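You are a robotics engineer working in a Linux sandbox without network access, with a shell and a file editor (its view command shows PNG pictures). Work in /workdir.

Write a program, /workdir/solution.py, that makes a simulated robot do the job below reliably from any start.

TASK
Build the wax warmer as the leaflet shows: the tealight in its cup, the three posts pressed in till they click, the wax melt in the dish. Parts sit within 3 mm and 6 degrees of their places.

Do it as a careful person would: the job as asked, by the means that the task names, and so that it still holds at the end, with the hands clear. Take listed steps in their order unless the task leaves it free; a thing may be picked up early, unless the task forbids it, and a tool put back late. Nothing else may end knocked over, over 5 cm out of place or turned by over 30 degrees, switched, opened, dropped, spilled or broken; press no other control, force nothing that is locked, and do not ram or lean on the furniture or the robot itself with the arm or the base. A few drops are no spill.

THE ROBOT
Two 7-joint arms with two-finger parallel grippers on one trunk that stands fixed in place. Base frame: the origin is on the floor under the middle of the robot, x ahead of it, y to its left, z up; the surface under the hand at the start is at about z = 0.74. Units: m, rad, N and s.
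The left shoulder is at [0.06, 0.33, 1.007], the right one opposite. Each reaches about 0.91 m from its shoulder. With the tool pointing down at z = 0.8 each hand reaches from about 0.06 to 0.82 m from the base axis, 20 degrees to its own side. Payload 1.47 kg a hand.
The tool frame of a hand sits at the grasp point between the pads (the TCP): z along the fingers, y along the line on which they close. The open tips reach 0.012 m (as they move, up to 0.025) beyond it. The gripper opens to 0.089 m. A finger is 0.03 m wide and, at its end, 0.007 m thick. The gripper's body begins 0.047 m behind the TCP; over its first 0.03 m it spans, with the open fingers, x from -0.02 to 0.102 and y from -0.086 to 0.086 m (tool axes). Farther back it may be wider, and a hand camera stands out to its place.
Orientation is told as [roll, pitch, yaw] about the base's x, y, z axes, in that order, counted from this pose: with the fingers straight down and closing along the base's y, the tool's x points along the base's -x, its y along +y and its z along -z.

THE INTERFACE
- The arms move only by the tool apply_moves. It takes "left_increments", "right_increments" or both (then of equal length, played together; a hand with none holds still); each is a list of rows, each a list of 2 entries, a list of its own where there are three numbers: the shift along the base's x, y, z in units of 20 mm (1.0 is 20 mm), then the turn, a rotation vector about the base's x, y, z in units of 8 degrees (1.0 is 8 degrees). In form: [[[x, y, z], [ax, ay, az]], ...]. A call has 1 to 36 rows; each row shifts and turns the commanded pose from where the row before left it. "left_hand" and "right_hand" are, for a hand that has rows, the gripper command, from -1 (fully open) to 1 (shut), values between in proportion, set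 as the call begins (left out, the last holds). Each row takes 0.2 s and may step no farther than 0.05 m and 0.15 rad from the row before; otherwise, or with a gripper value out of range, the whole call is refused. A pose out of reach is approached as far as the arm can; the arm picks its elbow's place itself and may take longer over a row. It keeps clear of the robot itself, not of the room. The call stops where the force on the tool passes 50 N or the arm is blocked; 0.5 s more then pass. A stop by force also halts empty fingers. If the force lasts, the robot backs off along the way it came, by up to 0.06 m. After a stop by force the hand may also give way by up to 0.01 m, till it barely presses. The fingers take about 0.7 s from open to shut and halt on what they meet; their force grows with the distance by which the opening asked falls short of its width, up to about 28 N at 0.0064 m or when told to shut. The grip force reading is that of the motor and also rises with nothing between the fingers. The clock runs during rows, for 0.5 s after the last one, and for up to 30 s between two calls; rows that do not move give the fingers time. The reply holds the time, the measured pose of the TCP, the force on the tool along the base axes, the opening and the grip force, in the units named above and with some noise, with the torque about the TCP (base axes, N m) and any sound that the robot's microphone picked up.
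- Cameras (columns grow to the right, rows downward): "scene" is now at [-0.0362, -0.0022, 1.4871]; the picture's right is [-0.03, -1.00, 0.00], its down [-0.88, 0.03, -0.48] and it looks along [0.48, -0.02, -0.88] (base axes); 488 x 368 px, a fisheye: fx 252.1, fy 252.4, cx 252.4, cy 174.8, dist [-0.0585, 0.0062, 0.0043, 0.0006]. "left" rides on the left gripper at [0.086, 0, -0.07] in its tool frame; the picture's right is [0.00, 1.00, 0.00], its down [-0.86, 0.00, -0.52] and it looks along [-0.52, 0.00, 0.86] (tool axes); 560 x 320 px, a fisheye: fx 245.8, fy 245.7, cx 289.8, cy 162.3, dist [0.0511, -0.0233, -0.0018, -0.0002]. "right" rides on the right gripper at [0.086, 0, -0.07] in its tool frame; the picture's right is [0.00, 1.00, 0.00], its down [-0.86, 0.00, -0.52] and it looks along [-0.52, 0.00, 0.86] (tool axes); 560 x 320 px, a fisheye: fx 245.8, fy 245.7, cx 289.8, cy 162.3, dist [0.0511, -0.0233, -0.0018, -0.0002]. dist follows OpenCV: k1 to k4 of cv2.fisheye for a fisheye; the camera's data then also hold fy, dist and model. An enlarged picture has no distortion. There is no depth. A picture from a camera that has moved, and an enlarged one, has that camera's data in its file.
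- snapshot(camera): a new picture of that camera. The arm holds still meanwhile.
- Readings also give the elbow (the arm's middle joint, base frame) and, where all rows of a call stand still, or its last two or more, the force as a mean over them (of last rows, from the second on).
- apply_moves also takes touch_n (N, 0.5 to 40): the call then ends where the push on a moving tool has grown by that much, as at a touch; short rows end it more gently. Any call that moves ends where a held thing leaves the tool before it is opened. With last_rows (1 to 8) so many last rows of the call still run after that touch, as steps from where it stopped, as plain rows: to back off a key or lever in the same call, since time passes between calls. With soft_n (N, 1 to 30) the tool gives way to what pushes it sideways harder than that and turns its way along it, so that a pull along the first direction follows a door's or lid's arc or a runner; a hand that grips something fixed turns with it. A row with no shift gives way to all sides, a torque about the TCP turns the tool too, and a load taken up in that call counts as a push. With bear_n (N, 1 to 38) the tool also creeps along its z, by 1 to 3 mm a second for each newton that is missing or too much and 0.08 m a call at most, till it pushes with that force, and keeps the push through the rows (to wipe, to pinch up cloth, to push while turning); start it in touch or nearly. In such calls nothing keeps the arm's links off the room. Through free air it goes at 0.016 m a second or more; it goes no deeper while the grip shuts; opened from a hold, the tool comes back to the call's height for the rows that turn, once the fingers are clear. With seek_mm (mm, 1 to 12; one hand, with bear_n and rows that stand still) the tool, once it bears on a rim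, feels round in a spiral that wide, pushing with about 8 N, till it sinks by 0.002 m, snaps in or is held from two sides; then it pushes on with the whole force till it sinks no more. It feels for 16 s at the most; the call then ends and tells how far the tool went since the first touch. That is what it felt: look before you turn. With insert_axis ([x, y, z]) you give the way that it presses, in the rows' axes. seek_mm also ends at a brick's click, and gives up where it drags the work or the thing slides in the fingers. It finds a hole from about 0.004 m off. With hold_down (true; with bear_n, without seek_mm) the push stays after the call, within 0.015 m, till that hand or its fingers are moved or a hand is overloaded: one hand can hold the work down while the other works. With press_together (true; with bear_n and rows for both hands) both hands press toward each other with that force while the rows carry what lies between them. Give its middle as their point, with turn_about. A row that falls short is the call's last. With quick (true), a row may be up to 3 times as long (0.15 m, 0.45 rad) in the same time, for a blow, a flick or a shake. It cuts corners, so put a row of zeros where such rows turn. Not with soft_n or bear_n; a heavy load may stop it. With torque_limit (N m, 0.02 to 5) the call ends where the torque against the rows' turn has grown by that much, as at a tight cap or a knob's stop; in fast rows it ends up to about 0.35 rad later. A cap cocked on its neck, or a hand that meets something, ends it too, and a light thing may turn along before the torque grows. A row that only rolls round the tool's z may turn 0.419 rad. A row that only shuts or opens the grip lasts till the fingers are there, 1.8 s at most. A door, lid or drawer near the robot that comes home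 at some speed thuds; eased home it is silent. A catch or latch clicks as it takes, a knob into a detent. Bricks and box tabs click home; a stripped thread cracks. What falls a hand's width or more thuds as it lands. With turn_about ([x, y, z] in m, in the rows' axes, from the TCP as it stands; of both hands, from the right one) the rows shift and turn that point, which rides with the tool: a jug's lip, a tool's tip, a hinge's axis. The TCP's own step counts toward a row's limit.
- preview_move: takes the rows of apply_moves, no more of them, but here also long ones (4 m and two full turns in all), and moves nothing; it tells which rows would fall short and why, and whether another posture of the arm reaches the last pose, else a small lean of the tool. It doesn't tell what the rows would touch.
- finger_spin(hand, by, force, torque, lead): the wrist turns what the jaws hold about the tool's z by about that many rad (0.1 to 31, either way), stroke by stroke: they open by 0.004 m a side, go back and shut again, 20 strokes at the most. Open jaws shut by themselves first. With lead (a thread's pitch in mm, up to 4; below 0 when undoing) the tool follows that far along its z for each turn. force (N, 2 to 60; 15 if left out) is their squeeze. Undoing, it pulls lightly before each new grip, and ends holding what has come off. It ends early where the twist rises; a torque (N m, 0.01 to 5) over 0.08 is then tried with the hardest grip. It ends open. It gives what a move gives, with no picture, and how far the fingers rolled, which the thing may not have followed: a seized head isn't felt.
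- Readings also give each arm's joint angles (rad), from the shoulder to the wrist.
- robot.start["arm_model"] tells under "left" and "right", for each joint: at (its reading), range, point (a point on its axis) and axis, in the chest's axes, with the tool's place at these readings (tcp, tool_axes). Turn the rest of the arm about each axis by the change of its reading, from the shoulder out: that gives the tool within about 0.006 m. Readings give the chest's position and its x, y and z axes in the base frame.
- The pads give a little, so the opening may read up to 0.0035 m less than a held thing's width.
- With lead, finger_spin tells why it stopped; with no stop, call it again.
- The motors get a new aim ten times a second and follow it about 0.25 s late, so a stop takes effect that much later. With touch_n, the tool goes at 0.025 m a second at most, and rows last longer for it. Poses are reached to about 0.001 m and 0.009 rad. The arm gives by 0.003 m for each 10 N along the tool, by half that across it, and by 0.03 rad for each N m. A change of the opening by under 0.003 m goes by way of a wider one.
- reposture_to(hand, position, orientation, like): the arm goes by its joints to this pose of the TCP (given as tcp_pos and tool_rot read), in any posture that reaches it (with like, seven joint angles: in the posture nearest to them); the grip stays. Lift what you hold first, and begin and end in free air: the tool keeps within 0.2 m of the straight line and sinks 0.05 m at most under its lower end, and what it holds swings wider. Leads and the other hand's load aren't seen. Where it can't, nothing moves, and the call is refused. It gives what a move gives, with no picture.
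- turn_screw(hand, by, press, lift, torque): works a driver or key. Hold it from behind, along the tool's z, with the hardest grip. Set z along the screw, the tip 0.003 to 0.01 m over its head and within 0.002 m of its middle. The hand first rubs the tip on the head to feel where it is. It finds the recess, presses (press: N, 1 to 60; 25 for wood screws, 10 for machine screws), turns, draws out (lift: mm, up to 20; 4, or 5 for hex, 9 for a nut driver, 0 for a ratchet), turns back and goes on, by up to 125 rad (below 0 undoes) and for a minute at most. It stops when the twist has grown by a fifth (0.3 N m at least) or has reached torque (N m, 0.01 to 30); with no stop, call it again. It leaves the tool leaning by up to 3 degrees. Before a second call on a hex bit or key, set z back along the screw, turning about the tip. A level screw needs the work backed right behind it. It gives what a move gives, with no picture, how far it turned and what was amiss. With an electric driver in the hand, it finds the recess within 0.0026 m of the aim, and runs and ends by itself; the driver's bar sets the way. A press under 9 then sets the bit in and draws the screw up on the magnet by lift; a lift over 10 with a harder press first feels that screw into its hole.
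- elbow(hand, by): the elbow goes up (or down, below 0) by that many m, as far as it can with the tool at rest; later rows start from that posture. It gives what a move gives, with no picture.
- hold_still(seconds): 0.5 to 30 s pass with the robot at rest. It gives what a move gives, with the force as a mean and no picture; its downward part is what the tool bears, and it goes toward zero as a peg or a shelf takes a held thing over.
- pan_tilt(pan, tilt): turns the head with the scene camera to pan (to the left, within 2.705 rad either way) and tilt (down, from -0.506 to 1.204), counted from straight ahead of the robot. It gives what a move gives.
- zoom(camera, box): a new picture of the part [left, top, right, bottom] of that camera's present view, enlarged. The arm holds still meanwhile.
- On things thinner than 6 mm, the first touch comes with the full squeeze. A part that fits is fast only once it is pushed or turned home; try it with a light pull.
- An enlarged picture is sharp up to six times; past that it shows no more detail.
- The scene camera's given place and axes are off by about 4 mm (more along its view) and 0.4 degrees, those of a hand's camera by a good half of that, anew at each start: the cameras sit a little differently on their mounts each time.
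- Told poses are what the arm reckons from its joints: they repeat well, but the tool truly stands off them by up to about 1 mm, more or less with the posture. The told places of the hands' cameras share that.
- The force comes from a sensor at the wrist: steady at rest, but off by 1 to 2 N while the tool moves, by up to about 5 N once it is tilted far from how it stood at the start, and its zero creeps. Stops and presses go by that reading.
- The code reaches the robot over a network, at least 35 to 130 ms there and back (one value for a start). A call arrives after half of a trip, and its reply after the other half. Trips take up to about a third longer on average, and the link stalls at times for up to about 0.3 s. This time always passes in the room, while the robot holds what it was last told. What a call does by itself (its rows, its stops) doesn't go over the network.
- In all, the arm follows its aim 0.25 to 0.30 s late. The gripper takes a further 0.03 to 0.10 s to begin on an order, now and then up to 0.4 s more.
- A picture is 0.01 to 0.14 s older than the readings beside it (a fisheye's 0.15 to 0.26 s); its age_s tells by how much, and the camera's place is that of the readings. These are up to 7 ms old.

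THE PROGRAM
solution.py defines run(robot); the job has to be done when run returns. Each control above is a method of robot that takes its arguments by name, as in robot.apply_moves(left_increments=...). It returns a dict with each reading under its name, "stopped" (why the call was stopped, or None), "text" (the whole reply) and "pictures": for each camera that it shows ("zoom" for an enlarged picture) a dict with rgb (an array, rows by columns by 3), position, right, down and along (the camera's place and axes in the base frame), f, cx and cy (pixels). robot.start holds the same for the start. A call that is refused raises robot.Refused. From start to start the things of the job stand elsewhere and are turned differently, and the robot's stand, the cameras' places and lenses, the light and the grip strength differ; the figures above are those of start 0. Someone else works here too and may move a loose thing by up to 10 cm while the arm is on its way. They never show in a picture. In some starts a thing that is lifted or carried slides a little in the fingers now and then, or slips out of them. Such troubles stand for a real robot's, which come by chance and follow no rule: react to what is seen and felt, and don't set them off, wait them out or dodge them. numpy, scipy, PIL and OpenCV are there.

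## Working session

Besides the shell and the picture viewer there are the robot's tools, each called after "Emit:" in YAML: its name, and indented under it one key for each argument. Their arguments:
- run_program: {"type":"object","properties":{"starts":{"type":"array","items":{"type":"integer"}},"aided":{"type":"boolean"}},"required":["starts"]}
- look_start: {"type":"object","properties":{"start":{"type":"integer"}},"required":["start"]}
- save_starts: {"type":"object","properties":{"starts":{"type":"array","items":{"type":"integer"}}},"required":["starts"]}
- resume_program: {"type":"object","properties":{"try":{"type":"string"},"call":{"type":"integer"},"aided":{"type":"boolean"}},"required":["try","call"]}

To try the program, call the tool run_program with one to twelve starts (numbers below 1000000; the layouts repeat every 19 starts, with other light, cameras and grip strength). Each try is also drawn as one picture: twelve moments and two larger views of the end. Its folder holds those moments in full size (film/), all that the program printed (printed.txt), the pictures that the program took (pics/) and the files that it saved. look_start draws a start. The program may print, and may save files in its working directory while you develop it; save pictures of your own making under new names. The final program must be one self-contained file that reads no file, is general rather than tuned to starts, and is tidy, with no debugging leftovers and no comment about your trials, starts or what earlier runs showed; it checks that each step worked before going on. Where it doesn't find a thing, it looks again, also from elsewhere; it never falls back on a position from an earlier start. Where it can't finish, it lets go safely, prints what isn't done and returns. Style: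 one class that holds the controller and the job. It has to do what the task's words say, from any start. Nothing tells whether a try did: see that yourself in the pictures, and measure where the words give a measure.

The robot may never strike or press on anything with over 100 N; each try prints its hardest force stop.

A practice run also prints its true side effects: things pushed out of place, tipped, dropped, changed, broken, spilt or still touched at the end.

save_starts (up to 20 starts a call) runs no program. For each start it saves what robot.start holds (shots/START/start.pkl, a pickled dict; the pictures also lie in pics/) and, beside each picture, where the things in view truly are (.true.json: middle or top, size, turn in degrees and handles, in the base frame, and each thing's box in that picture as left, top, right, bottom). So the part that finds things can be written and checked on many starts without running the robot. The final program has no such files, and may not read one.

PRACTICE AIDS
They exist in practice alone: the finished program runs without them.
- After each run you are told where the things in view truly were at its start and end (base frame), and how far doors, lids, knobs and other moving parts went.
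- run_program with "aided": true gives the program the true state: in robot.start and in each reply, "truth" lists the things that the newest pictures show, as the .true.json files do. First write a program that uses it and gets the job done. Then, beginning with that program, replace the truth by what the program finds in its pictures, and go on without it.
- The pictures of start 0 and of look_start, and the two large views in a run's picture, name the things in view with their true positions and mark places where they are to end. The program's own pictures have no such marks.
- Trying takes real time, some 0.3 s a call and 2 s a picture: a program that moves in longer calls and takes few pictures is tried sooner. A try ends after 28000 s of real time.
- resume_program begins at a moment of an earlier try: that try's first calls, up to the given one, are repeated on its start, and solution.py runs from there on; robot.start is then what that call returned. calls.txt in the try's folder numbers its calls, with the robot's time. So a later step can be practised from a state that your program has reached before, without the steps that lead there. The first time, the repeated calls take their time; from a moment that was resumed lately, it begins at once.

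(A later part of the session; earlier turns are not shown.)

Emit:
run_program:
  starts: [132,135,139,142,153,165]
  aided: true

```text
start 132: the program ran to its end; ended at 969 s after 488 calls; force stops 0; side effects: none; picture: runs/035_start132/film.png
truly, at the start (base frame, m): warmer base middle [0.714, -0.028, 0.76], turned 100.0 degrees; amber candle cup middle [0.566, -0.202, 0.755], turned -105.0 degrees; white tealight middle [0.727, -0.333, 0.761], turned 53.0 degrees; three-armed ring middle [0.565, 0.016, 0.745], turned 121.0 degrees; melt dish middle [0.526, -0.337, 0.752], turned -75.0 degrees; flower wax melt middle [0.679, -0.188, 0.758], turned -170.0 degrees; brass post middle [0.737, 0.265, 0.794], turned 90.0 degrees; brass post middle [0.737, 0.205, 0.794], turned 90.0 degrees; brass post middle [0.737, 0.145, 0.794], turned 90.0 degrees; dish board middle [0.667, -0.258, 0.744], turned -96.0 degrees; folded teal t-shirt middle [0.729, -0.579, 0.769], turned -89.0 degrees; folded teal t-shirt middle [0.746, -0.574, 0.749], turned -91.0 degrees
truly, at the end (base frame, m): warmer base middle [0.714, -0.028, 0.76], turned 100.0 degrees; amber candle cup middle [0.714, -0.028, 0.773], turned -35.0 degrees; white tealight middle [0.715, -0.027, 0.782], turned 178.0 degrees; three-armed ring middle [0.704, -0.03, 0.849], turned 100.0 degrees; melt dish middle [0.715, -0.03, 0.859], turned -18.0 degrees; flower wax melt middle [0.715, -0.028, 0.867], turned -96.0 degrees; brass post middle [0.671, -0.036, 0.812], turned 55.0 degrees; brass post middle [0.729, 0.013, 0.812], turned 70.0 degrees; brass post middle [0.742, -0.062, 0.812], turned 85.0 degrees; teal t-shirt middle [0.673, 0.534, 0.79], its own corners (two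 of the hem, then the upper outer ends) [[0.773, 0.491, 0.746], [0.74, 0.509, 0.745], [0.77, 0.574, 0.775], [0.77, 0.559, 0.748]], the middle of its top edge [0.615, 0.556, 0.822], 12% lying open; washing basket middle [0.67, 0.54, 0.782], turned -90.0 degrees; dish board middle [0.667, -0.258, 0.744], turned -96.0 degrees; folded teal t-shirt middle [0.729, -0.579, 0.769], turned -89.0 degrees; folded teal t-shirt middle [0.746, -0.574, 0.749], turned -91.0 degrees; post board middle [0.675, 0.205, 0.754], turned -90.0 degrees
Not done: not in place are melt

start 135: the program ran to its end; ended at 637 s after 272 calls; force stops 0; side effects: none; picture: runs/035_start135/film.png
truly, at the start (base frame, m): warmer base middle [0.662, 0.005, 0.76], turned 89.0 degrees; amber candle cup middle [0.616, -0.121, 0.756], turned -177.0 degrees; white tealight middle [0.674, -0.265, 0.761], turned -147.0 degrees; three-armed ring middle [0.507, 0.049, 0.745], turned 93.0 degrees; melt dish middle [0.893, -0.202, 0.752], turned 34.0 degrees; flower wax melt middle [0.502, -0.273, 0.755], turned -65.0 degrees; brass post middle [0.687, 0.315, 0.794], turned 90.0 degrees; brass post middle [0.687, 0.255, 0.794], turned 90.0 degrees; brass post middle [0.687, 0.195, 0.794], turned 90.0 degrees; dish board middle [0.599, -0.207, 0.744], turned -75.0 degrees; teal t-shirt middle [0.623, 0.584, 0.79], its own corners (two of the hem, then the upper outer ends) [[0.723, 0.541, 0.746], [0.69, 0.559, 0.745], [0.72, 0.624, 0.775], [0.72, 0.609, 0.748]], the middle of its top edge [0.565, 0.606, 0.822], 12% lying open; washing basket middle [0.62, 0.59, 0.782], turned -90.0 degrees
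truly, at the end (base frame, m): warmer base middle [0.662, 0.005, 0.76], turned 89.0 degrees; amber candle cup middle [0.662, 0.006, 0.773], turned -178.0 degrees; white tealight middle [0.453, -0.045, 0.759], turned -92.0 degrees; three-armed ring middle [0.507, 0.049, 0.745], turned 93.0 degrees; melt dish middle [0.893, -0.202, 0.752], turned 34.0 degrees; flower wax melt middle [0.502, -0.273, 0.755], turned -65.0 degrees; brass post middle [0.687, 0.315, 0.794], turned 90.0 degrees; brass post middle [0.687, 0.255, 0.794], turned 90.0 degrees; brass post middle [0.687, 0.195, 0.794], turned 90.0 degrees; teal t-shirt middle [0.623, 0.584, 0.79], its own corners (two of the hem, then the upper outer ends) [[0.723, 0.541, 0.746], [0.69, 0.559, 0.745], [0.72, 0.624, 0.775], [0.72, 0.609, 0.748]], the middle of its top edge [0.565, 0.606, 0.822], 12% lying open; folded teal t-shirt middle [0.679, -0.529, 0.769], turned -89.0 degrees; washing basket middle [0.62, 0.59, 0.782], turned -90.0 degrees; folded teal t-shirt middle [0.696, -0.524, 0.749], turned -91.0 degrees; post board middle [0.625, 0.255, 0.754], turned -90.0 degrees; dish board middle [0.599, -0.207, 0.744], turned -75.0 degrees
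Not done: not in place are tealight, post, post, post, ring, dish, melt

start 139: the program ran to its end; ended at 551 s after 295 calls; force stops 0; side effects: none; picture: runs/035_start139/film.png
truly, at the start (base frame, m): warmer base middle [0.582, -0.036, 0.76], turned 106.0 degrees; amber candle cup middle [0.711, -0.236, 0.756], turned 138.0 degrees; white tealight middle [0.642, -0.397, 0.757], turned 90.0 degrees; three-armed ring middle [0.614, 0.192, 0.754], turned 174.0 degrees; melt dish middle [0.557, -0.181, 0.758], turned 135.0 degrees; flower wax melt middle [0.418, -0.191, 0.749], turned 78.0 degrees; brass post middle [0.687, 0.215, 0.794], turned 90.0 degrees; brass post middle [0.687, 0.155, 0.794], turned 90.0 degrees; brass post middle [0.687, 0.095, 0.794], turned 90.0 degrees; teal t-shirt middle [0.623, 0.484, 0.79], its own corners (two of the hem, then the upper outer ends) [[0.722, 0.441, 0.746], [0.69, 0.46, 0.745], [0.72, 0.524, 0.775], [0.72, 0.509, 0.748]], the middle of its top edge [0.565, 0.506, 0.822], 12% lying open; washing basket middle [0.62, 0.49, 0.782], turned -90.0 degrees; dish board middle [0.625, -0.285, 0.744], turned -90.0 degrees
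truly, at the end (base frame, m): warmer base middle [0.582, -0.036, 0.76], turned 106.0 degrees; amber candle cup middle [0.582, -0.036, 0.773], turned 124.0 degrees; white tealight middle [0.583, -0.036, 0.782], turned 110.0 degrees; three-armed ring middle [0.572, -0.039, 0.849], turned 106.0 degrees; melt dish middle [0.583, -0.036, 0.859], turned 150.0 degrees; flower wax melt middle [0.583, -0.036, 0.867], turned 76.0 degrees; brass post middle [0.593, 0.006, 0.812], turned 76.0 degrees; brass post middle [0.614, -0.067, 0.812], turned 61.0 degrees; brass post middle [0.54, -0.049, 0.812], turned 61.0 degrees; teal t-shirt middle [0.623, 0.484, 0.79], its own corners (two of the hem, then the upper outer ends) [[0.722, 0.441, 0.746], [0.69, 0.46, 0.745], [0.72, 0.524, 0.775], [0.72, 0.509, 0.748]], the middle of its top edge [0.565, 0.506, 0.822], 12% lying open; washing basket middle [0.62, 0.49, 0.782], turned -90.0 degrees; dish board middle [0.625, -0.285, 0.744], turned -90.0 degrees; folded teal t-shirt middle [0.679, -0.629, 0.769], turned -89.0 degrees; folded teal t-shirt middle [0.696, -0.624, 0.749], turned -91.0 degrees; post board middle [0.625, 0.155, 0.754], turned -90.0 degrees
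The wax warmer is built.

start 142: the program ran to its end; ended at 670 s after 273 calls; force stops 0; side effects: none; picture: runs/035_start142/film.png
truly, at the start (base frame, m): warmer base middle [0.656, -0.048, 0.76], turned -106.0 degrees; amber candle cup middle [0.732, -0.296, 0.756], turned -178.0 degrees; white tealight middle [0.739, -0.378, 0.759], turned -54.0 degrees; three-armed ring middle [0.508, 0.102, 0.75], turned -108.0 degrees; melt dish middle [0.527, -0.161, 0.752], turned -107.0 degrees; flower wax melt middle [0.468, -0.372, 0.749], turned 40.0 degrees; brass post middle [0.687, 0.215, 0.794], turned 90.0 degrees; brass post middle [0.687, 0.155, 0.794], turned 90.0 degrees; brass post middle [0.687, 0.095, 0.794], turned 90.0 degrees; post board middle [0.625, 0.155, 0.754], turned -90.0 degrees; dish board middle [0.628, -0.29, 0.744], turned -89.0 degrees; teal t-shirt middle [0.623, 0.484, 0.79], its own corners (two of the hem, then the upper outer ends) [[0.722, 0.441, 0.746], [0.69, 0.46, 0.745], [0.72, 0.524, 0.775], [0.72, 0.509, 0.748]], the middle of its top edge [0.565, 0.506, 0.822], 12% lying open
truly, at the end (base frame, m): warmer base middle [0.656, -0.048, 0.76], turned -106.0 degrees; amber candle cup middle [0.657, -0.048, 0.773], turned -164.0 degrees; white tealight middle [0.495, -0.037, 0.759], turned 91.0 degrees; three-armed ring middle [0.508, 0.102, 0.75], turned -108.0 degrees; melt dish middle [0.527, -0.161, 0.752], turned -107.0 degrees; flower wax melt middle [0.468, -0.372, 0.749], turned 40.0 degrees; brass post middle [0.687, 0.215, 0.794], turned 90.0 degrees; brass post middle [0.687, 0.155, 0.794], turned 90.0 degrees; brass post middle [0.687, 0.095, 0.794], turned 90.0 degrees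; teal t-shirt middle [0.623, 0.484, 0.79], its own corners (two of the hem, then the upper outer ends) [[0.722, 0.441, 0.746], [0.69, 0.46, 0.745], [0.72, 0.524, 0.775], [0.72, 0.509, 0.748]], the middle of its top edge [0.565, 0.506, 0.822], 12% lying open; washing basket middle [0.62, 0.49, 0.782], turned -90.0 degrees; dish board middle [0.628, -0.29, 0.744], turned -89.0 degrees; folded teal t-shirt middle [0.679, -0.629, 0.769], turned -89.0 degrees; folded teal t-shirt middle [0.696, -0.624, 0.749], turned -91.0 degrees; post board middle [0.625, 0.155, 0.754], turned -90.0 degrees
Not done: not in place are tealight, post, post, post, ring, dish, melt

start 153: the program ran to its end; ended at 1042 s after 519 calls; force stops 0; side effects: none; picture: runs/035_start153/film.png
truly, at the start (base frame, m): warmer base middle [0.563, -0.018, 0.76], turned 57.0 degrees; amber candle cup middle [0.597, -0.157, 0.756], turned -135.0 degrees; white tealight middle [0.72, -0.347, 0.757], turned 46.0 degrees; three-armed ring middle [0.574, 0.192, 0.754], turned -61.0 degrees; melt dish middle [0.422, -0.228, 0.752], turned -124.0 degrees; flower wax melt middle [0.577, -0.324, 0.758], turned -24.0 degrees; brass post middle [0.687, 0.265, 0.794], turned 90.0 degrees; brass post middle [0.687, 0.205, 0.794], turned 90.0 degrees; brass post middle [0.687, 0.145, 0.794], turned 90.0 degrees; teal t-shirt middle [0.623, 0.534, 0.79], its own corners (two of the hem, then the upper outer ends) [[0.722, 0.491, 0.746], [0.69, 0.51, 0.745], [0.72, 0.574, 0.775], [0.72, 0.559, 0.748]], the middle of its top edge [0.564, 0.556, 0.822], 12% lying open; washing basket middle [0.62, 0.54, 0.782], turned -90.0 degrees; dish board middle [0.625, -0.235, 0.744],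 turned -90.0 degrees
truly, at the end (base frame, m): warmer base middle [0.563, -0.018, 0.76], turned 57.0 degrees; amber candle cup middle [0.563, -0.018, 0.773], turned -108.0 degrees; white tealight middle [0.563, -0.018, 0.782], turned -150.0 degrees; three-armed ring middle [0.572, -0.013, 0.849], turned -63.0 degrees; melt dish middle [0.561, -0.019, 0.859], turned -113.0 degrees; flower wax melt middle [0.556, -0.019, 0.867], turned 32.0 degrees; brass post middle [0.602, 0.002, 0.812], turned 57.0 degrees; brass post middle [0.561, -0.062, 0.812], turned 72.0 degrees; brass post middle [0.526, 0.006, 0.812], turned 72.0 degrees; teal t-shirt middle [0.623, 0.534, 0.79], its own corners (two of the hem, then the upper outer ends) [[0.722, 0.491, 0.746], [0.69, 0.51, 0.745], [0.72, 0.574, 0.775], [0.72, 0.559, 0.748]], the middle of its top edge [0.564, 0.556, 0.822], 12% lying open; washing basket middle [0.62, 0.54, 0.782], turned -90.0 degrees; folded teal t-shirt middle [0.679, -0.579, 0.769], turned -89.0 degrees; dish board middle [0.625, -0.234, 0.744], turned -90.0 degrees; folded teal t-shirt middle [0.696, -0.574, 0.749], turned -91.0 degrees; post board middle [0.625, 0.205, 0.754], turned -90.0 degrees
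Not done: not in place are melt

start 165: the program ran to its end; ended at 898 s after 468 calls; force stops 0; side effects: none; picture: runs/035_start165/film.png
truly, at the start (base frame, m): warmer base middle [0.587, 0.001, 0.76], turned 172.0 degrees; amber candle cup middle [0.368, -0.327, 0.747], turned 73.0 degrees; white tealight middle [0.536, -0.246, 0.761], turned 56.0 degrees; three-armed ring middle [0.382, 0.122, 0.745], turned -31.0 degrees; melt dish middle [0.615, -0.142, 0.761], turned 22.0 degrees; flower wax melt middle [0.461, -0.205, 0.754], turned 58.0 degrees; brass post middle [0.637, 0.265, 0.794], turned 90.0 degrees; brass post middle [0.637, 0.205, 0.794], turned 90.0 degrees; brass post middle [0.637, 0.145, 0.794], turned 90.0 degrees; post board middle [0.575, 0.205, 0.754], turned -90.0 degrees; dish board middle [0.575, -0.235, 0.744], turned -90.0 degrees; teal t-shirt middle [0.573, 0.534, 0.79], its own corners (two of the hem, then the upper outer ends) [[0.672, 0.491, 0.746], [0.64, 0.51, 0.745], [0.67, 0.574, 0.775], [0.67, 0.559, 0.748]], the middle of its top edge [0.514, 0.556, 0.822], 12% lying open; washing basket middle [0.57, 0.54, 0.782], turned -90.0 degrees; wax warmer leaflet middle [0.834, -0.026, 0.873], turned -101.0 degrees
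truly, at the end (base frame, m): warmer base middle [0.587, 0.002, 0.76], turned 171.0 degrees; amber candle cup middle [0.587, 0.002, 0.773], turned 49.0 degrees; white tealight middle [0.587, 0.002, 0.782], turned 70.0 degrees; three-armed ring middle [0.598, 0.006, 0.849], turned -69.0 degrees; melt dish middle [0.588, 0.003, 0.859], turned 43.0 degrees; flower wax melt middle [0.589, 0.008, 0.867], turned 152.0 degrees; brass post middle [0.628, 0.018, 0.812], turned 66.0 degrees; brass post middle [0.58, -0.042, 0.812], turned 66.0 degrees; brass post middle [0.553, 0.03, 0.812], turned 66.0 degrees; teal t-shirt middle [0.573, 0.534, 0.79], its own corners (two of the hem, then the upper outer ends) [[0.672, 0.491, 0.746], [0.64, 0.51, 0.745], [0.67, 0.574, 0.775], [0.67, 0.559, 0.748]], the middle of its top edge [0.514, 0.556, 0.822], 12% lying open; washing basket middle [0.57, 0.54, 0.782], turned -90.0 degrees; folded teal t-shirt middle [0.629, -0.579, 0.769], turned -89.0 degrees; folded teal t-shirt middle [0.646, -0.574, 0.749], turned -91.0 degrees; dish board middle [0.575, -0.235, 0.744], turned -90.0 degrees; post board middle [0.575, 0.205, 0.754], turned -90.0 degrees
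Not done: not in place are melt
```

```bash
cd /workdir && ls && ls runs | tail -12 && ./brief.sh runs/035_* | cut -c1-220 | head -150
```

```text
F.pkl
brief.sh
bundle.py
debug_tail.py
dev.py
ed.py
fing.py
h_drop.py
h_drop2.py
h_drop3.py
h_flip.py
h_resume.py
h_trace.py
lib0.py
m2.py
m3.py
m4.py
m5.py
m6.py
m7.py
make.sh
measure.py
mont.py
o1
o2
old
pics
runs
shots
side.py
solution.py
src
start0
stats.py
t1.py
t10.py
t11.py
t12.py
t13.py
t14.py
t15.py
t16.py
t17.py
t18.py
t2.py
t3.py
t4.py
t5.py
t6.py
t7.py
t8.py
t9.py
tab.py
034_start131
034_start134
034_start137
034_start140
034_start143
034_start146
035_start132
035_start135
035_start139
035_start142
035_start153
035_start165
== runs/035_start132 1058s c488
22s c13 final | err [ 0.1 -1. 0.3] tilt 0.2 0 yaw 0.0
46s c19 spot cup 0.33
96s c23 spot cup 0.33
109s c27 final | err [ 0.3 -0.4 -0.3] tilt 20.8 21
160s c56 final | err [ 0.4 -1.2 0.2] tilt 0.9 0
177s c66 DROP tealight 12 16 [(array([ 3., -80., 12.]), 0)]
178s c68 SETBACK drop
182s c71 seated 0.18 [ 0.4 -5.6 19.8] 176.9 | err [-3.5 75. 24.8] tilt 176.9 0 v012
182s c71 SETBACK the tealight isn't in its seat
186s c73 inspect right tealight 0.26 | err [31.1 54.3 31.2] tilt 6.3 0 v013
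193s c77 second left tealight 0.23 | err [37.1 66.4 10. ] tilt 17.2 0 v014
215s c83 spot tealight 0.37 | err [-475.7 507.6 10.3] tilt 60.2 0
224s c85 inspect left tealight 0.08620601611772429 | err [-470.1 500.2 8.2] tilt 17.6 0 v015
250s c91 spot tealight 0.37 | err [ 173.1 -429.7 10. ] tilt 36.3 0
259s c93 inspect right tealight 0.05069209377224755 | err [ 165.4 -395. 7.8] tilt 15.7 0 v016
287s c99 spot tealight 0.33 | err [ 173.1 -429.7 10. ] tilt 36.3 0
303s c103 final | err [ 0.1 -1.1 0.2] tilt 1.0 0
304s c103 plan right True 1 5.5 lean 16 15 cost 0.0
352s c132 final | err [ 0. -0.6 -0.5] tilt 0.2 0
391s c147 down post gap 0 short 11.1 [-0.5, -0.4, 0.5]
420s c163 final | err [-1.7 0.7 -0.4] tilt 0.8 0
458s c178 down post gap 0 short 9.8 [0.0, 0.0, -0.5]
486s c194 final | err [-1.7 0.5 -0.4] tilt 0.9 0
512s c206 held 0.55 1.10 -4,0,0 [ 1.3 -1. 3. ] | err [-0.7 0.5 2.6] tilt 0.1 0 v041
519s c208 down post gap 0 short 11.3 [-0.8, -0.1, -0.9]
547s c224 final | err [ 0.7 -1.2 0. ] tilt 0.1 0 yaw -0.4
602s c253 final | err [ 0.2 -1.2 0.1] tilt 0.3 0
657s c282 final | err [ 0.5 -1.5 0.3] tilt 0.3 0 yaw -0.6
670s c290 heard thud
671s c292 DROP melt 11 14 [(array([ -11., -117., 9.]), 180)]
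673s c294 SETBACK drop
678s c297 seated 0.06351400932989894 [-4.2 -2.9 0.7] 3.7 | err [ 6.7 113.6 119. ] tilt 3.5 180 yaw -2.2 v062
678s c297 SETBACK the melt isn't in its seat
681s c299 inspect right melt 0.17 | err [ -5.6 92.2 115.4] tilt 12.2 180 yaw -0.8 v063
684s c301 inspect right melt 0.19 | err [ 51.4 120.8 35.7] tilt 89.7 180 yaw 17.5 v064
697s c309 inspect right melt 0.76 | err [-0. -0.6 3.9] tilt 0.4 180 yaw -0.2 v065
697s c309 final | err [-2. -1.1 0.3] tilt 0.4 180 yaw -0.2
700s c312 check 0.47 | err [-0.8 -0.8 0.2] tilt 0.3 180 yaw -0.2 v066
715s c322 held 0.79 1.14 -4,0,0 [0.5 0.4 3.8] | err [-0.4 -1.1 3.1] tilt 0.7 179 yaw 0.0 v068
727s c330 SETBACK the melt isn't in its seat
729s c332 inspect right melt 0.82 | err [-0.2 -0.8 4.2] tilt 1.2 180 yaw -0.2 v072
737s c336 second left melt 0.79 | err [-1.1 0.7 0.8] tilt 178.6 180 yaw 0.1 v073
737s c336 final | err [-1.1 0.7 0.8] tilt 178.6 180 yaw 0.1
743s c339 press [ 0.001 -0.001 -0. ] 30 [0.2, -0.5, 0.6]
757s c346 SETBACK the melt isn't in its seat
760s c348 inspect right melt 0.76 | err [-0.4 -0.9 4.3] tilt 1.2 180 yaw -0.2 v076
767s c352 second left melt 0.81 | err [-1.2 0.4 1.1] tilt 178.9 180 yaw 0.1 v077
767s c352 final | err [-1.2 0.4 1.1] tilt 178.9 180 yaw 0.1
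769s c352 plan right False 7 17.9 lean 51 27 cost 8.0
777s c356 check 0.59 | err [-6. 2.1 0.9] tilt 179.0 180 yaw 0.1 v078
788s c360 SETBACK the melt isn't between the fingers
793s c363 SETBACK the melt isn't in its seat
796s c365 inspect right melt 0.81 | err [ 0.1 -0.8 4.7] tilt 1.2 180 yaw 0.6 v081
804s c369 second left melt 0.78 | err [-0.5 0. 0.7] tilt 178.5 180 yaw 0.1 v082
804s c369 final | err [-0.5 0. 0.7] tilt 178.5 180 yaw 0.1
806s c369 plan right False 5 19.0 lean 51 27 cost 8.0
815s c373 check 0.59 | err [-2.9 -1.3 0.4] tilt 178.8 180 yaw -0.1 v083
833s c382 held 0.55 1.05 6,0,0 [-0.5 -0.2 -6.3] | err [-0.6 -1.2 -4.1] tilt 102.2 102 yaw -0.3 v084
837s c384 down True gap 0.0 short -2.5 [0.3, 0.1, 0.5]
853s c395 inspect right melt 0.76 | err [ 1.3 -0.6 4.7] tilt 0.3 180 yaw 0.3 v086
853s c395 final | err [ 0. -1.8 0.3] tilt 0.3 180 yaw 0.3
857s c398 check 0.53 | err [-0.3 -2. 0.7] tilt 0.7 180 yaw 0.3 v087
873s c408 held 0.75 1.30 -2,0,0 [1. 0.2 1.8] | err [ 0.1 -1.4 3.1] tilt 1.0 178 yaw 0.6 v089
885s c416 SETBACK the melt isn't in its seat
887s c418 inspect right melt 0.79 | err [ 0.4 -0.5 4.6] tilt 1.2 180 yaw -0.1 v093
894s c422 second left melt 0.81 | err [-0.6 0.7 1.1] tilt 178.6 180 yaw -0.1 v094
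894s c422 final | err [-0.6 0.7 1.1] tilt 178.6 180 yaw -0.1
900s c425 press [ 0.001 -0.001 -0. ] 30 [0.1, -0.4, 1.0]
924s c432 SETBACK the melt isn't in its seat
929s c434 inspect right melt 0.79 | err [-0. -1.2 4.5] tilt 1.2 180 yaw -0.3 v097
937s c438 second left melt 0.8 | err [-0.8 0.2 0.8] tilt 178.8 180 yaw -0.1 v098
937s c438 final | err [-0.8 0.2 0.8] tilt 178.8 180 yaw -0.1
939s c438 plan right False 5 19.2 lean 51 27 cost 8.0
973s c451 held 0.54 0.97 4,0,0 [-0.2 0.1 -5.2] | err [-0.6 -0.8 -3.2] tilt 102.4 103 yaw 3.4 v100
1002s c464 inspect right melt 0.76 | err [ 0.2 -0.7 3.9] tilt 0.5 180 yaw 0.2 v102
1002s c464 final | err [-0.8 -1.6 0.3] tilt 0.5 180 yaw 0.2
1008s c467 check 0.48 | err [-0.6 -1.5 0.5] tilt 0.7 180 yaw 0.2 v103
1032s c477 held 0.75 1.29 0,0,0 [0.6 0.2 2.8] | err [-0.6 -0.7 3.6] tilt 0.8 179 yaw 0.8 v105
1053s c485 SETBACK the melt isn't in its seat
1058s c488 VERDICT FAIL cu 0.0,-0,0 te 1.4,0,0 ri -0.8,0,0 di 2.2,0,0 me 1.0,0,180 po -0.3,0,0 po -0.3,0,0 po 0.0,0,0 t 968.9
== runs/035_start135 700s c272
24s c13 final | err [ 0.3 -0.2 0.4] tilt 0.3 0 yaw -0.1
64s c25 final | err [0.3 0. 0.7] tilt 0.4 0
120s c54 final | err [1.1 0.5 0.2] tilt 0.6 0
135s c64 DROP tealight 12 15 [(array([ 18., -98., 12.]), 157)]
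137s c66 SETBACK drop
144s c71 seated 0.23 [ 2.9 -1.3 16.4] 179.7 | err [-15.5 96.5 22.2] tilt 179.7 157 v012
144s c71 SETBACK the tealight isn't in its seat
148s c73 inspect left tealight 0.23 | err [-64.8 110.7 36.8] tilt 23.5 157 v013
183s c81 inspect right tealight 0.76 | err [2.9 0.8 6. ] tilt 24.9 157 v014
183s c81 final | err [ 1.1 -0.7 1. ] tilt 155.1 157
185s c81 plan right True 3 14.2 lean 33 27 cost 6.0
214s c99 held 0.68 1.10 0,3,0 [ 2.6 -0. -0.8] | err [ 1.6 0.6 -1.1] tilt 103.2 103 v018
252s c110 spot tealight 0.43 | err [-0.5 -1.1 0.4] tilt 85.6 90
261s c112 inspect right tealight 0.5 | err [-8.3 -0.1 -4.6] tilt 90.7 90 v020
266s c114 second right tealight 0.53 | err [-1.1 2.2 -6.8] tilt 89.8 90 v021
266s c114 final | err [-1.1 2.2 -6.8] tilt 90.0 90
267s c114 plan right True 1 10.9 lean 20 50 cost 4.0
271s c117 check 0.14 | err [-7. 0.7 -5.7] tilt 87.6 90 v022
273s c119 SETBACK the tealight has moved
293s c125 spot tealight 0.33 | err [-1.1 2.2 -6.8] tilt 90.0 90
308s c127 spot tealight 0.51 | err [67.2 94.4 -9.5] tilt 167.3 90
316s c131 inspect left tealight 0.14 | err [69.9 90. 0.2] tilt 30.7 90 v023
327s c133 spot tealight 0.37 | err [-5.6 -0. -0.4] tilt 90.0 90
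335s c137 inspect right tealight 0.51 | err [-8.5 -0.5 -6.1] tilt 91.0 90 v024
339s c139 second right tealight 0.54 | err [-0.9 2. -5.7] tilt 90.1 90 v025
339s c139 final | err [-0.9 2. -5.7] tilt 90.0 90
340s c139 plan right True 1 10.9 lean 20 50 cost 4.0
343s c142 check 0.17 | err [-5.8 1.1 -4.8] tilt 88.3 90 v026
345s c144 SETBACK the tealight has moved
362s c150 spot tealight 0.33 | err [-0.9 2. -5.7] tilt 90.0 90
379s c152 spot tealight 0.55 | err [67. 94.3 -9.6] tilt 167.7 90
387s c156 inspect left tealight 0.14 | err [76. 87.6 9.1] tilt 6.8 90 v027
393s c158 spot tealight 0.35 | err [-5.5 -0.3 -0.4] tilt 90.0 90
401s c162 inspect right tealight 0.5 | err [-8.2 -0.5 -5.9] tilt 90.9 90 v028
405s c164 second right tealight 0.54 | err [-1. 1.9 -5.3] tilt 90.1 90 v029
405s c164 final | err [-1. 1.9 -5.3] tilt 90.0 90
406s c164 plan right True 1 10.9 lean 20 50 cost 4.0
409s c167 check 0.18 | err [-5.3 0.8 -4.2] tilt 87.3 90 v030
411s c169 SETBACK the tealight has moved
427s c175 spot tealight 0.33 | err [-1. 1.9 -5.3] tilt 90.0 90
446s c177 spot tealight 0.54 | err [67.2 94.6 -9.7] tilt 168.2 90
454s c181 inspect left tealight 0.14 | err [69.5 90.5 -0.9] tilt 31.0 90 v031
461s c183 spot tealight 0.36 | err [-5.4 0.1 -0.4] tilt 90.0 90
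470s c187 inspect right tealight 0.5 | err [-8.2 -0.4 -5.8] tilt 90.9 90 v032
475s c189 second right tealight 0.53 | err [-0.9 1.9 -5.7] tilt 90.1 90 v033
475s c189 final | err [-0.9 1.9 -5.7] tilt 90.0 90
476s c189 plan right True 1 10.9 lean 20 50 cost 4.0
479s c192 check 0.18 | err [-5.7 1.1 -4.7] tilt 88.3 90 v034
481s c194 SETBACK the tealight has moved
500s c200 spot tealight 0.33 | err [-0.9 1.9 -5.7] tilt 90.0 90
514s c202 spot tealight 0.51 | err [67.3 94.4 -9.6] tilt 167.9 90
522s c206 inspect left tealight 0.14 | err [69.7 90. -0.6] tilt 30.9 90 v035
531s c208 spot tealight 0.34 | err [-5.4 0. -0.4] tilt 90.0 90
539s c212 inspect right tealight 0.5 | err [-8.1 -0.4 -5.7] tilt 90.9 90 v036
544s c214 second right tealight 0.53 | err [-1. 2.6 -6.5] tilt 89.9 90 v037
544s c214 final | err [-1. 2.6 -6.5] tilt 90.0 90
544s c214 plan right True 1 10.9 lean 20 50 cost 4.0
548s c217 check 0.14 | err [-7.1 1.1 -5.6] tilt 87.7 90 v038
549s c219 SETBACK the tealight has moved
574s c225 spot tealight 0.33 | err [-1. 2.6 -6.5] tilt 90.0 90
587s c227 spot tealight 0.52 | err [ 67.3 94.2 -10. ] tilt 168.7 90
596s c231 inspect left tealight 0.14 | err [70. 89.5 -0.2] tilt 31.2 90 v039
607s c233 spot tealight 0.38 | err [-5.4 -0. -0.4] tilt 90.0 90
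615s c237 inspect right tealight 0.51 | err [-8.5 -0.8 -6.1] tilt 91.0 90 v040
619s c239 second right tealight 0.54 | err [-0.6 2.1 -5.3] tilt 90.1 90 v041
619s c239 final | err [-0.6 2.1 -5.3] tilt 90.0 90
619s c239 plan right True 1 10.9 lean 20 50 cost 4.0
624s c242 check 0.18 | err [-5.6 1.3 -4.2] tilt 87.5 90 v042
```

```bash
cd /workdir && wc -l src/*.py && cat make.sh brief.sh
```

```text
   77 src/a_geom.py
  128 src/b_shapes.py
   55 src/c_cam.py
   82 src/d_fit.py
  286 src/e_find.py
  180 src/f_arm.py
  706 src/g_job.py
 1514 total
#!/bin/bash
cd /workdir
if [ "$1" = final ]; then cat src/*.py | grep -v '# DEBUG$' > solution.py; else cat src/*.py debug_tail.py $1 > solution.py; fi
python -c "import ast;ast.parse(open('solution.py').read())"; wc -l solution.py
#!/bin/bash
for d in "$@"; do echo "== $d $(tail -1 $d/log.txt | cut -d' ' -f1,2)"; python - $d <<'P'
import sys,re
for l in open(sys.argv[1]+'/log.txt'):
    w=l.split()
    if len(w)<3 or not re.match(r'c\d+',w[1]): print(l.rstrip()[:170]); continue
    m=re.search(r'err \[(.*?)\] tilt (\S+) (\S+)',l); bad=False
    if m and w[2] not in('spot','side'): e=[abs(float(x)) for x in m[1].split()]; bad=max(e)>2.6 or abs(float(m[2])-float(m[3]))>3
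    if m and w[2]=='spot': bad=max(abs(float(x)) for x in m[1].split())>15
    if w[2]=='spot' and float(w[4])<0.45: bad=True
    y=re.search(r'yaw (\S+)',l)
    if y and w[2] not in('spot','side') and abs(float(y[1]))>6: bad=True
    if w[2]=='down': bad=abs(float(w[7]))>2
    if w[2]=='plan': bad=w[4]=='False' or float(w[6])>5
    if w[2]=='heard': bad='snap' not in l
    if w[2] in('base','check','seated') and float(w[3])<0.42: bad=True
    if w[2]=='calibrate': bad=float(w[4])<0.8
    if w[2]=='held':
        s=re.search(r'\[(.*?)\]',l); bad|=max(abs(float(x)) for x in s[1].split())>2.5
    if bad or w[2] not in('spot','down','plan','heard','base','check','seated','calibrate','inspect','held','grip','side','sidebase'): print(re.sub(' +',' ',l.strip())[:170])
P
done
```

```bash
cd /workdir && cat src/a_geom.py src/b_shapes.py src/c_cam.py src/d_fit.py
```

```text
"""Builds the wax warmer: cup, tealight, three posts, ring, dish and wax melt, in that order.

Poses are 4 x 4 matrices in the base frame. A part's origin is the middle of its underside and
its z is its axis. Lengths are in m, except in the shape tables, which are in mm.
"""
from contextlib import suppress
from functools import cache
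from itertools import product
from types import SimpleNamespace as Record

import cv2
import numpy as np
from scipy import ndimage
from scipy.spatial.transform import Rotation

MM = 0.001
UP = np.array([0.0, 0.0, 1.0])
TABLE_Z = 0.74
BOARD_THICKNESS = 0.009
SLIDE = 0.25  # the share of its height by which a held part may sink in the fingers


# ---------------------------------------------------------------------------- poses

def pose(position=(0, 0, 0), turn=(0, 0, 0)):
    """A pose from a position and either a rotation vector or a rotation matrix."""
    result = np.eye(4)
    result[:3, :3] = turn if np.ndim(turn) == 2 else Rotation.from_rotvec(turn).as_matrix()
    result[:3, 3] = position
    return result


def inverse(frame):
    return pose(-frame[:3, :3].T @ frame[:3, 3], frame[:3, :3].T)


def transform(frame, points):
    return np.asarray(points) @ frame[:3, :3].T + frame[:3, 3]


def shifted(frame, shift):
    return pose(frame[:3, 3] + shift, frame[:3, :3])


def difference(start, end):
    """The shift and the rotation vector, in base axes, that lead from one pose to another."""
    turn = Rotation.from_matrix(end[:3, :3] @ start[:3, :3].T).as_rotvec()
    return end[:3, 3] - start[:3, 3], turn


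def between(start, end, share):
    shift, turn = difference(start, end)
    return pose(start[:3, 3] + share * shift, pose(turn=share * turn)[:3, :3] @ start[:3, :3])


def unit(vectors):
    return vectors / (np.linalg.norm(vectors, axis=-1, keepdims=True) + 1e-12)


def angle(first, second):
    return np.degrees(np.arccos(np.clip(np.dot(first, second), -1, 1)))


def pointed(frame, axis):
    """The pose turned the shortest way so that its z lies along the axis."""
    turn = unit(np.cross(frame[:3, 2], axis) + 1e-9 * frame[:3, 0]) * np.radians(angle(frame[:3, 2], axis))
    return pose(frame[:3, 3], pose(turn=turn)[:3, :3] @ frame[:3, :3])


def yawed(degrees):
    return pose(turn=UP * np.radians(degrees))


def hand_pose(position, heading, lean):
    """A tool pose with the camera toward the heading and the fingers leaning that way (degrees)."""
    tipped = pose(turn=(0, -np.radians(lean), 0)) @ pose(turn=(np.pi, 0, 0))
    return pose(position) @ yawed(heading) @ tipped


# ---------------------------------------------------------------------------- shapes

GRID_MM = 0.25
GRID_MARGIN_MM = 30


def lathe(profile, edges, places=((0, 0, 0),), ripple=0.0):
    """Solids of revolution: an (r, z) outline, its corners that show as edges, where copies stand."""
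    profile = np.array(profile, float)
    rows, columns = ((profile.max(axis=0)[::-1] + 2 * GRID_MARGIN_MM) / GRID_MM).astype(int)
    free = np.ones((rows, columns), np.uint8)
    cv2.fillPoly(free, [np.round((profile + (0, GRID_MARGIN_MM)) / GRID_MM).astype(np.int32)], 0)
    grid = (ndimage.distance_transform_edt(free) - ndimage.distance_transform_edt(1 - free)) * GRID_MM * MM
    return [Record(profile=profile * MM, edges=edges, grid=grid, ripple=ripple * MM, at=np.array(at) * MM)
            for at in places]


def placed(shape, offset):
    return [Record(**{**vars(solid), "at": solid.at + offset}) for solid in shape]


def triple(radius, height):
    return [(radius * np.cos(turn), radius * np.sin(turn), height) for turn in np.radians([0, 120, 240])]


SHAPES = {
    "base": (lathe([(0, 0), (61, 0), (63, 3.7), (63, 24.6), (61.5, 26), (0, 26)], [3])
             + lathe([(23.9, 0), (26.6, 0), (26.7, 4.6), (25.3, 5), (23.7, 3.6)], [0, 1, 2, 4], [(0, 0, 26)])
             + lathe([(5.35, 0), (8.55, 0), (8.65, 13.6), (7, 14.2), (5.3, 12.2)], [0, 1, 2, 4], triple(44, 26))),
    "cup": lathe([(0, 0), (21.8, 0), (23, 1.2), (23, 14.4), (22.4, 15), (21.1, 15), (19.65, 13.5), (19.65, 3), (0, 3)],
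                 [2, 3, 5, 6]),
    "tealight": lathe([(0, 0.3), (19, 0.6), (19, 18), (0.9, 18.5), (0.9, 25), (0, 25)], [1, 2]),
    "post": lathe([(0, 0), (4, 0), (5, 1), (5, 78), (3, 78), (3, 85.5), (1.2, 91), (0, 91)], [2, 3, 4, 6]),
    "ring": (lathe([(22.2, 0), (27.4, 0), (27.4, 9.4), (23.2, 10), (22.1, 8.8)], [0, 1, 2, 4])
             + lathe([(4.5, 0), (7.7, 0.4), (7.7, 9.4), (4.3, 10), (3.55, 9.2), (3.55, 1)], [1, 2, 4], triple(44, 0))
             + lathe([(0, 0), (4.5, 0), (4.5, 7), (0, 7)], [], triple(32, 0))),
    "dish": lathe([(0, 0), (19, 0), (21.2, 2), (21.2, 7), (26.5, 7), (29, 11), (29, 23.2), (28.4, 24), (26, 24),
                   (21, 11), (0, 11)], [1, 4, 5, 7, 8, 9]),
    "melt": lathe([(0, 0), (15.5, 0), (16.3, 1), (16.3, 13), (10, 16.5), (0, 18.5)], [2, 3], ripple=0.7),
    "holder": lathe([(6, 0), (12, 0), (12, 19.2), (11.2, 20), (7.1, 20), (6, 19)], [2, 4]),
}

# colour: middle and tolerance of log(red / green), log(green / blue) and log(brightness).
# width: across the grip. tips: heights for the fingertips on the part, the best first.
# guard: how high the fingertips must stay on the seated part. step: the turn that leaves it alike.
KINDS = {
    "base": Record(colour=((0.04, 0.08, 5.3), (0.10, 0.12, 0.7))),
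    "cup": Record(colour=((0.72, 0.95, 4.2), (0.25, 0.55, 0.9)), width=46, tips=(4, 7, 10.5), guard=6, step=15),
    "tealight": Record(colour=((0.03, 0.08, 5.4), (0.10, 0.12, 0.6)), width=38, tips=(8, 11.5), guard=12.5, step=15),
    "post": Record(colour=((0.42, 1.20, 4.3), (0.20, 0.60, 1.0)), width=10, tips=(36, 50), guard=16, step=15),
    "ring": Record(colour=((0.08, 0.10, 3.8), (0.18, 0.24, 0.85)), width=55, tips=(2, 4), guard=-50, step=120),
    "dish": Record(colour=((-0.52, 0.02, 4.5), (0.38, 0.15, 1.0)), width=58, tips=(12, 16), guard=11, step=15),
    "melt": Record(colour=((0.60, -0.20, 4.8), (0.32, 0.20, 1.0)), width=33.5, tips=(6.5, 4.5), guard=14, step=15),
}


def distance_to(shape, points):
    """The distance from points in a part's frame to its surface, below zero inside it."""
    result = np.full(points.shape[:-1], np.inf)
    for solid in shape:
        radius = np.hypot(points[..., 0] - solid.at[0], points[..., 1] - solid.at[1])
        height = points[..., 2] - solid.at[2] + GRID_MARGIN_MM * MM
        row = np.clip(height / (GRID_MM * MM) + 0.5, 0, solid.grid.shape[0] - 1).astype(int)
        column = np.clip(radius / (GRID_MM * MM) + 0.5, 0, solid.grid.shape[1] - 1).astype(int)
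        result = np.minimum(result, solid.grid[row, column])
    return result


def circle_edge(solid, corner):
    radius, height = solid.profile[corner]
    turns = np.linspace(0, 2 * np.pi, int(16 * np.sqrt(radius / MM)), endpoint=False)

    def at(turn):
        reach = radius + solid.ripple * np.abs(np.cos(4 * turn))
        return np.stack([reach * np.cos(turn), reach * np.sin(turn), np.full_like(turn, height)], axis=1)

    return at(turns) + solid.at, unit(at(turns + 0.01) - at(turns - 0.01))


def side_edges(solid, eye):
    """The straight lines along which the outer walls turn away from the eye."""
    eye = eye - solid.at
    for low, high in zip(solid.profile, solid.profile[1:]):
        widening, rise = high - low
        if rise < 3.5 * MM:
            continue
        cosine = (low[0] + widening / rise * (eye[2] - low[1])) / (np.hypot(eye[0], eye[1]) + 1e-9)
        for side in (-1, 1) if abs(cosine) < 1 else ():
            turn = np.arctan2(eye[1], eye[0]) + side * np.arccos(cosine)
            rim = low + np.linspace(0.1, 0.9, int(2 + rise / (3 * MM)))[:, None] * (high - low)
            rim[:, 0] += solid.ripple * 2 / 3
            points = np.stack([rim[:, 0] * np.cos(turn), rim[:, 0] * np.sin(turn), rim[:, 1]], axis=1)
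            yield points + solid.at, np.tile(unit(points[-1] - points[0]), (len(points), 1))


def outline(shape, eye):
    """Points and tangents of the edges that show from the eye, all in the part's frame."""
    if isinstance(shape, tuple):
        return shape
    pieces = [circle_edge(solid, corner) for solid in shape for corner in solid.edges]
    pieces += [edge for solid in shape if solid.edges for edge in side_edges(solid, eye)]
    points, tangents = (np.concatenate(column) for column in zip(*pieces))
    shows = ~behind_shape(shape, points, eye)
    return points[shows], tangents[shows]


def behind_shape(shape, points, eye):
    hidden = np.zeros(len(points), bool)
    rays = unit(eye - points)
    for solid in shape:
        radius, height = solid.profile.max(axis=0)
        enter, leave = span_in_box(solid.at - (radius, radius, 0), solid.at + (radius, radius, height), points, rays)
        meets = (leave > enter + 0.5 * MM) & ~hidden
        if not meets.any():
            continue
        steps = enter[meets, None] + (leave - enter)[meets, None] * np.linspace(0.02, 0.98, 24)
        along = points[meets, None] + steps[..., None] * rays[meets, None]
        hidden[meets] = distance_to([solid], along).min(axis=1) < -0.4 * MM
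    return hidden


def span_in_box(low, high, points, rays):
    """How far along each ray it enters and leaves a box; it misses where it leaves first."""
    rays = np.where(np.abs(rays) < 1e-9, 1e-9, rays)
    first, second = (low - points) / rays, (high - points) / rays
    return np.maximum(np.minimum(first, second).max(axis=1), 0), np.maximum(first, second).min(axis=1)


# ---------------------------------------------------------------------------- pictures

WOOD_HUE = (0.173, 0.303)


def tints(rgb):
    logs = np.log(rgb + 12)
    return np.stack([logs[..., 0] - logs[..., 1], logs[..., 1] - logs[..., 2], logs.mean(axis=-1)], axis=-1)


def make_camera(picture):
    """A camera's true pose in its told frame, and the gains that take its colour cast off the wooden table."""
    casts = tints(cv2.blur(np.asarray(picture["rgb"], np.float32), (5, 5)))[..., :2] - WOOD_HUE
    wooden = np.all(np.abs(casts) < 0.11, axis=-1)
    red, yellow = np.median(casts[wooden], axis=0) if wooden.mean() > 0.1 else (0, 0)
    return Record(correction=np.eye(4), gains=np.exp(np.float32([-red, 0, yellow])))


def make_view(picture, camera):
    axes = np.stack([picture["right"], picture["down"], picture["along"]], axis=1)
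    told = pose(picture["position"], Rotation.from_matrix(axes).as_matrix())
    return Record(
        rgb=cv2.GaussianBlur(np.asarray(picture["rgb"], np.float32) * camera.gains, (0, 0), 0.7),
        frame=told @ camera.correction,
        focal=np.array([picture["f"], picture.get("fy", picture["f"])]),
        centre=np.array([picture["cx"], picture["cy"]]),
        dist=np.array(picture["dist"]) if picture.get("model") == "fisheye" else None,
        screens=[])


def project(view, points):
    local = transform(inverse(view.frame), points)
    if view.dist is None:
        return local[..., :2] / np.maximum(local[..., 2:], MM) * view.focal + view.centre
    radius = np.linalg.norm(local[..., :2], axis=-1, keepdims=True) + 1e-12
    off_axis = np.arctan2(radius, local[..., 2:])
    bent = off_axis * np.polyval([*view.dist[::-1], 1], np.minimum(off_axis, 1.4) ** 2)
    return local[..., :2] / radius * bent * view.focal + view.centre


def pixel_size(view, point):
    return abs(transform(inverse(view.frame), point)[2]) / view.focal[0]


def sample(image, pixels):
    """The image's values at an array of pixels."""
    flat = np.asarray(pixels, np.float32).reshape(len(pixels), -1, 2)
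    values = cv2.remap(image, flat, None, cv2.INTER_LINEAR, borderMode=cv2.BORDER_REPLICATE)
    return values.reshape(pixels.shape[:-1] + image.shape[2:])


def in_picture(view, pixels, margin=3):
    return np.all((pixels > margin) & (pixels < np.array(view.rgb.shape[1::-1]) - margin), axis=-1)


# ---------------------------------------------------------------------------- fitting shapes to pictures

def edge_strength(change, colour):
    """From 0 to 1: how much a change per pixel looks like an edge; hue counts more than shade."""
    shade = np.sum(change * unit(colour + 8), axis=-1) ** 2
    hue = np.sum(change ** 2, axis=-1) - shade
    contrast = np.sqrt(shade + 9 * np.maximum(hue, 0)) / (np.linalg.norm(colour, axis=-1) + 40)
    return contrast ** 1.5 / (contrast ** 1.5 + 0.05 ** 1.5)


def screened(view, points):
    """Which points are hidden from the view by other things."""
    hidden = np.zeros(len(points), bool)
    for screen in view.screens:
        hidden |= screen(points, view.frame[:3, 3])
    return hidden


def seen_edges(shape, frame, view):
    """The part's edge points that the view shows: base-frame points, pixels and pixel normals."""
    eye = view.frame[:3, 3]
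    points, tangents = outline(shape, transform(inverse(frame), eye))
    points, tangents = transform(frame, points), tangents @ frame[:3, :3].T
    pixels = project(view, points)
    shows = in_picture(view, pixels) & ~screened(view, points)
    along = unit(project(view, points + 1e-4 * tangents) - pixels)
    return points[shows], pixels[shows], along[shows][:, ::-1] * (1, -1)


def edge_peaks(view, pixels, normals, reach):
    """Offsets and strengths of the picture's edges along each normal, within reach pixels."""
    steps = np.arange(-reach - 2, reach + 3)
    sideways = (normals[:, ::-1] * (1, -1))[:, None, None] * np.array([-3, -1.5, 0, 1.5, 3])[:, None]
    line = pixels[:, None] + steps[:, None] * normals[:, None]
    colours = sample(view.rgb, line[:, :, None] + sideways).mean(axis=2)
    change = (colours[:, 2:] - colours[:, :-2]) / 2
    strength = edge_strength(change, ndimage.uniform_filter1d(colours, 9, axis=1)[:, 1:-1])
    before, middle, after = strength[:, :-2], strength[:, 1:-1], strength[:, 2:]
    peak = (middle >= before) & (middle > after)
    fraction = np.clip((after - before) / (2 * (2 * middle - before - after) + 1e-9), -0.5, 0.5)
    return steps[2:-2] + fraction, middle * peak


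def freedom(shift, turn, axes=np.eye(3)):
    """Columns of shift and turn (mm and degrees, along the axes) by which a guess may be off."""
    sizes = np.concatenate([np.broadcast_to(shift, 3) * MM, np.radians(np.broadcast_to(turn, 3))])
    return np.kron(np.eye(2), axes) * sizes


def twisted(frame, twist, pivot):
    return pose(pivot + twist[:3], twist[3:]) @ pose(-pivot) @ frame


def refine(shape, start, view, leeway, prior=None, pivot=None, widths=(6, 3, 1.5, 1)):
    """Fits a pose to the edges of a view. Gives the pose and the share of its edges found."""
    prior = start if prior is None else prior
    anchor = np.zeros(3) if pivot is None else transform(inverse(prior), pivot)
    stiffness = np.linalg.inv(leeway @ leeway.T)
    frame, score = start, 0.0
    for width in widths:
        points, pixels, normals = seen_edges(shape, frame, view)
        if len(points) < 15:
            return frame, 0.0
        offsets, strengths = edge_peaks(view, pixels, normals, int(2.5 * width) + 2)
        slope = np.stack([np.sum((project(view, points + 1e-5 * axis) - pixels) * normals, axis=1) / 1e-5
                          for axis in np.eye(3)], axis=1)
        middle = transform(frame, anchor)
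        jacobian = np.hstack([slope, np.cross(points - middle, slope)])
        moved = np.concatenate([middle - transform(prior, anchor), difference(prior, frame)[1]])
        twist = np.zeros(6)
        for spread in width * np.geomspace(1, 0.6, 6):
            match = strengths ** 2 * np.exp(-0.5 * ((offsets - (jacobian @ twist)[:, None]) / spread) ** 2)
            total = match.sum(axis=1) + 1e-9
            weighted = jacobian.T * (total / (total + 0.1) / (3 * spread ** 2 + 1))
            twist = np.linalg.solve(weighted @ jacobian + stiffness,
                                    weighted @ ((match * offsets).sum(axis=1) / total) - stiffness @ moved)
        frame = twisted(frame, twist, middle)
        misses = (offsets - (jacobian @ twist)[:, None]) / max(0.8, 0.25 * MM / pixel_size(view, points[0]))
        score = float(np.mean(np.max(strengths * np.exp(-0.5 * misses ** 2), axis=1)))
    return frame, score
```

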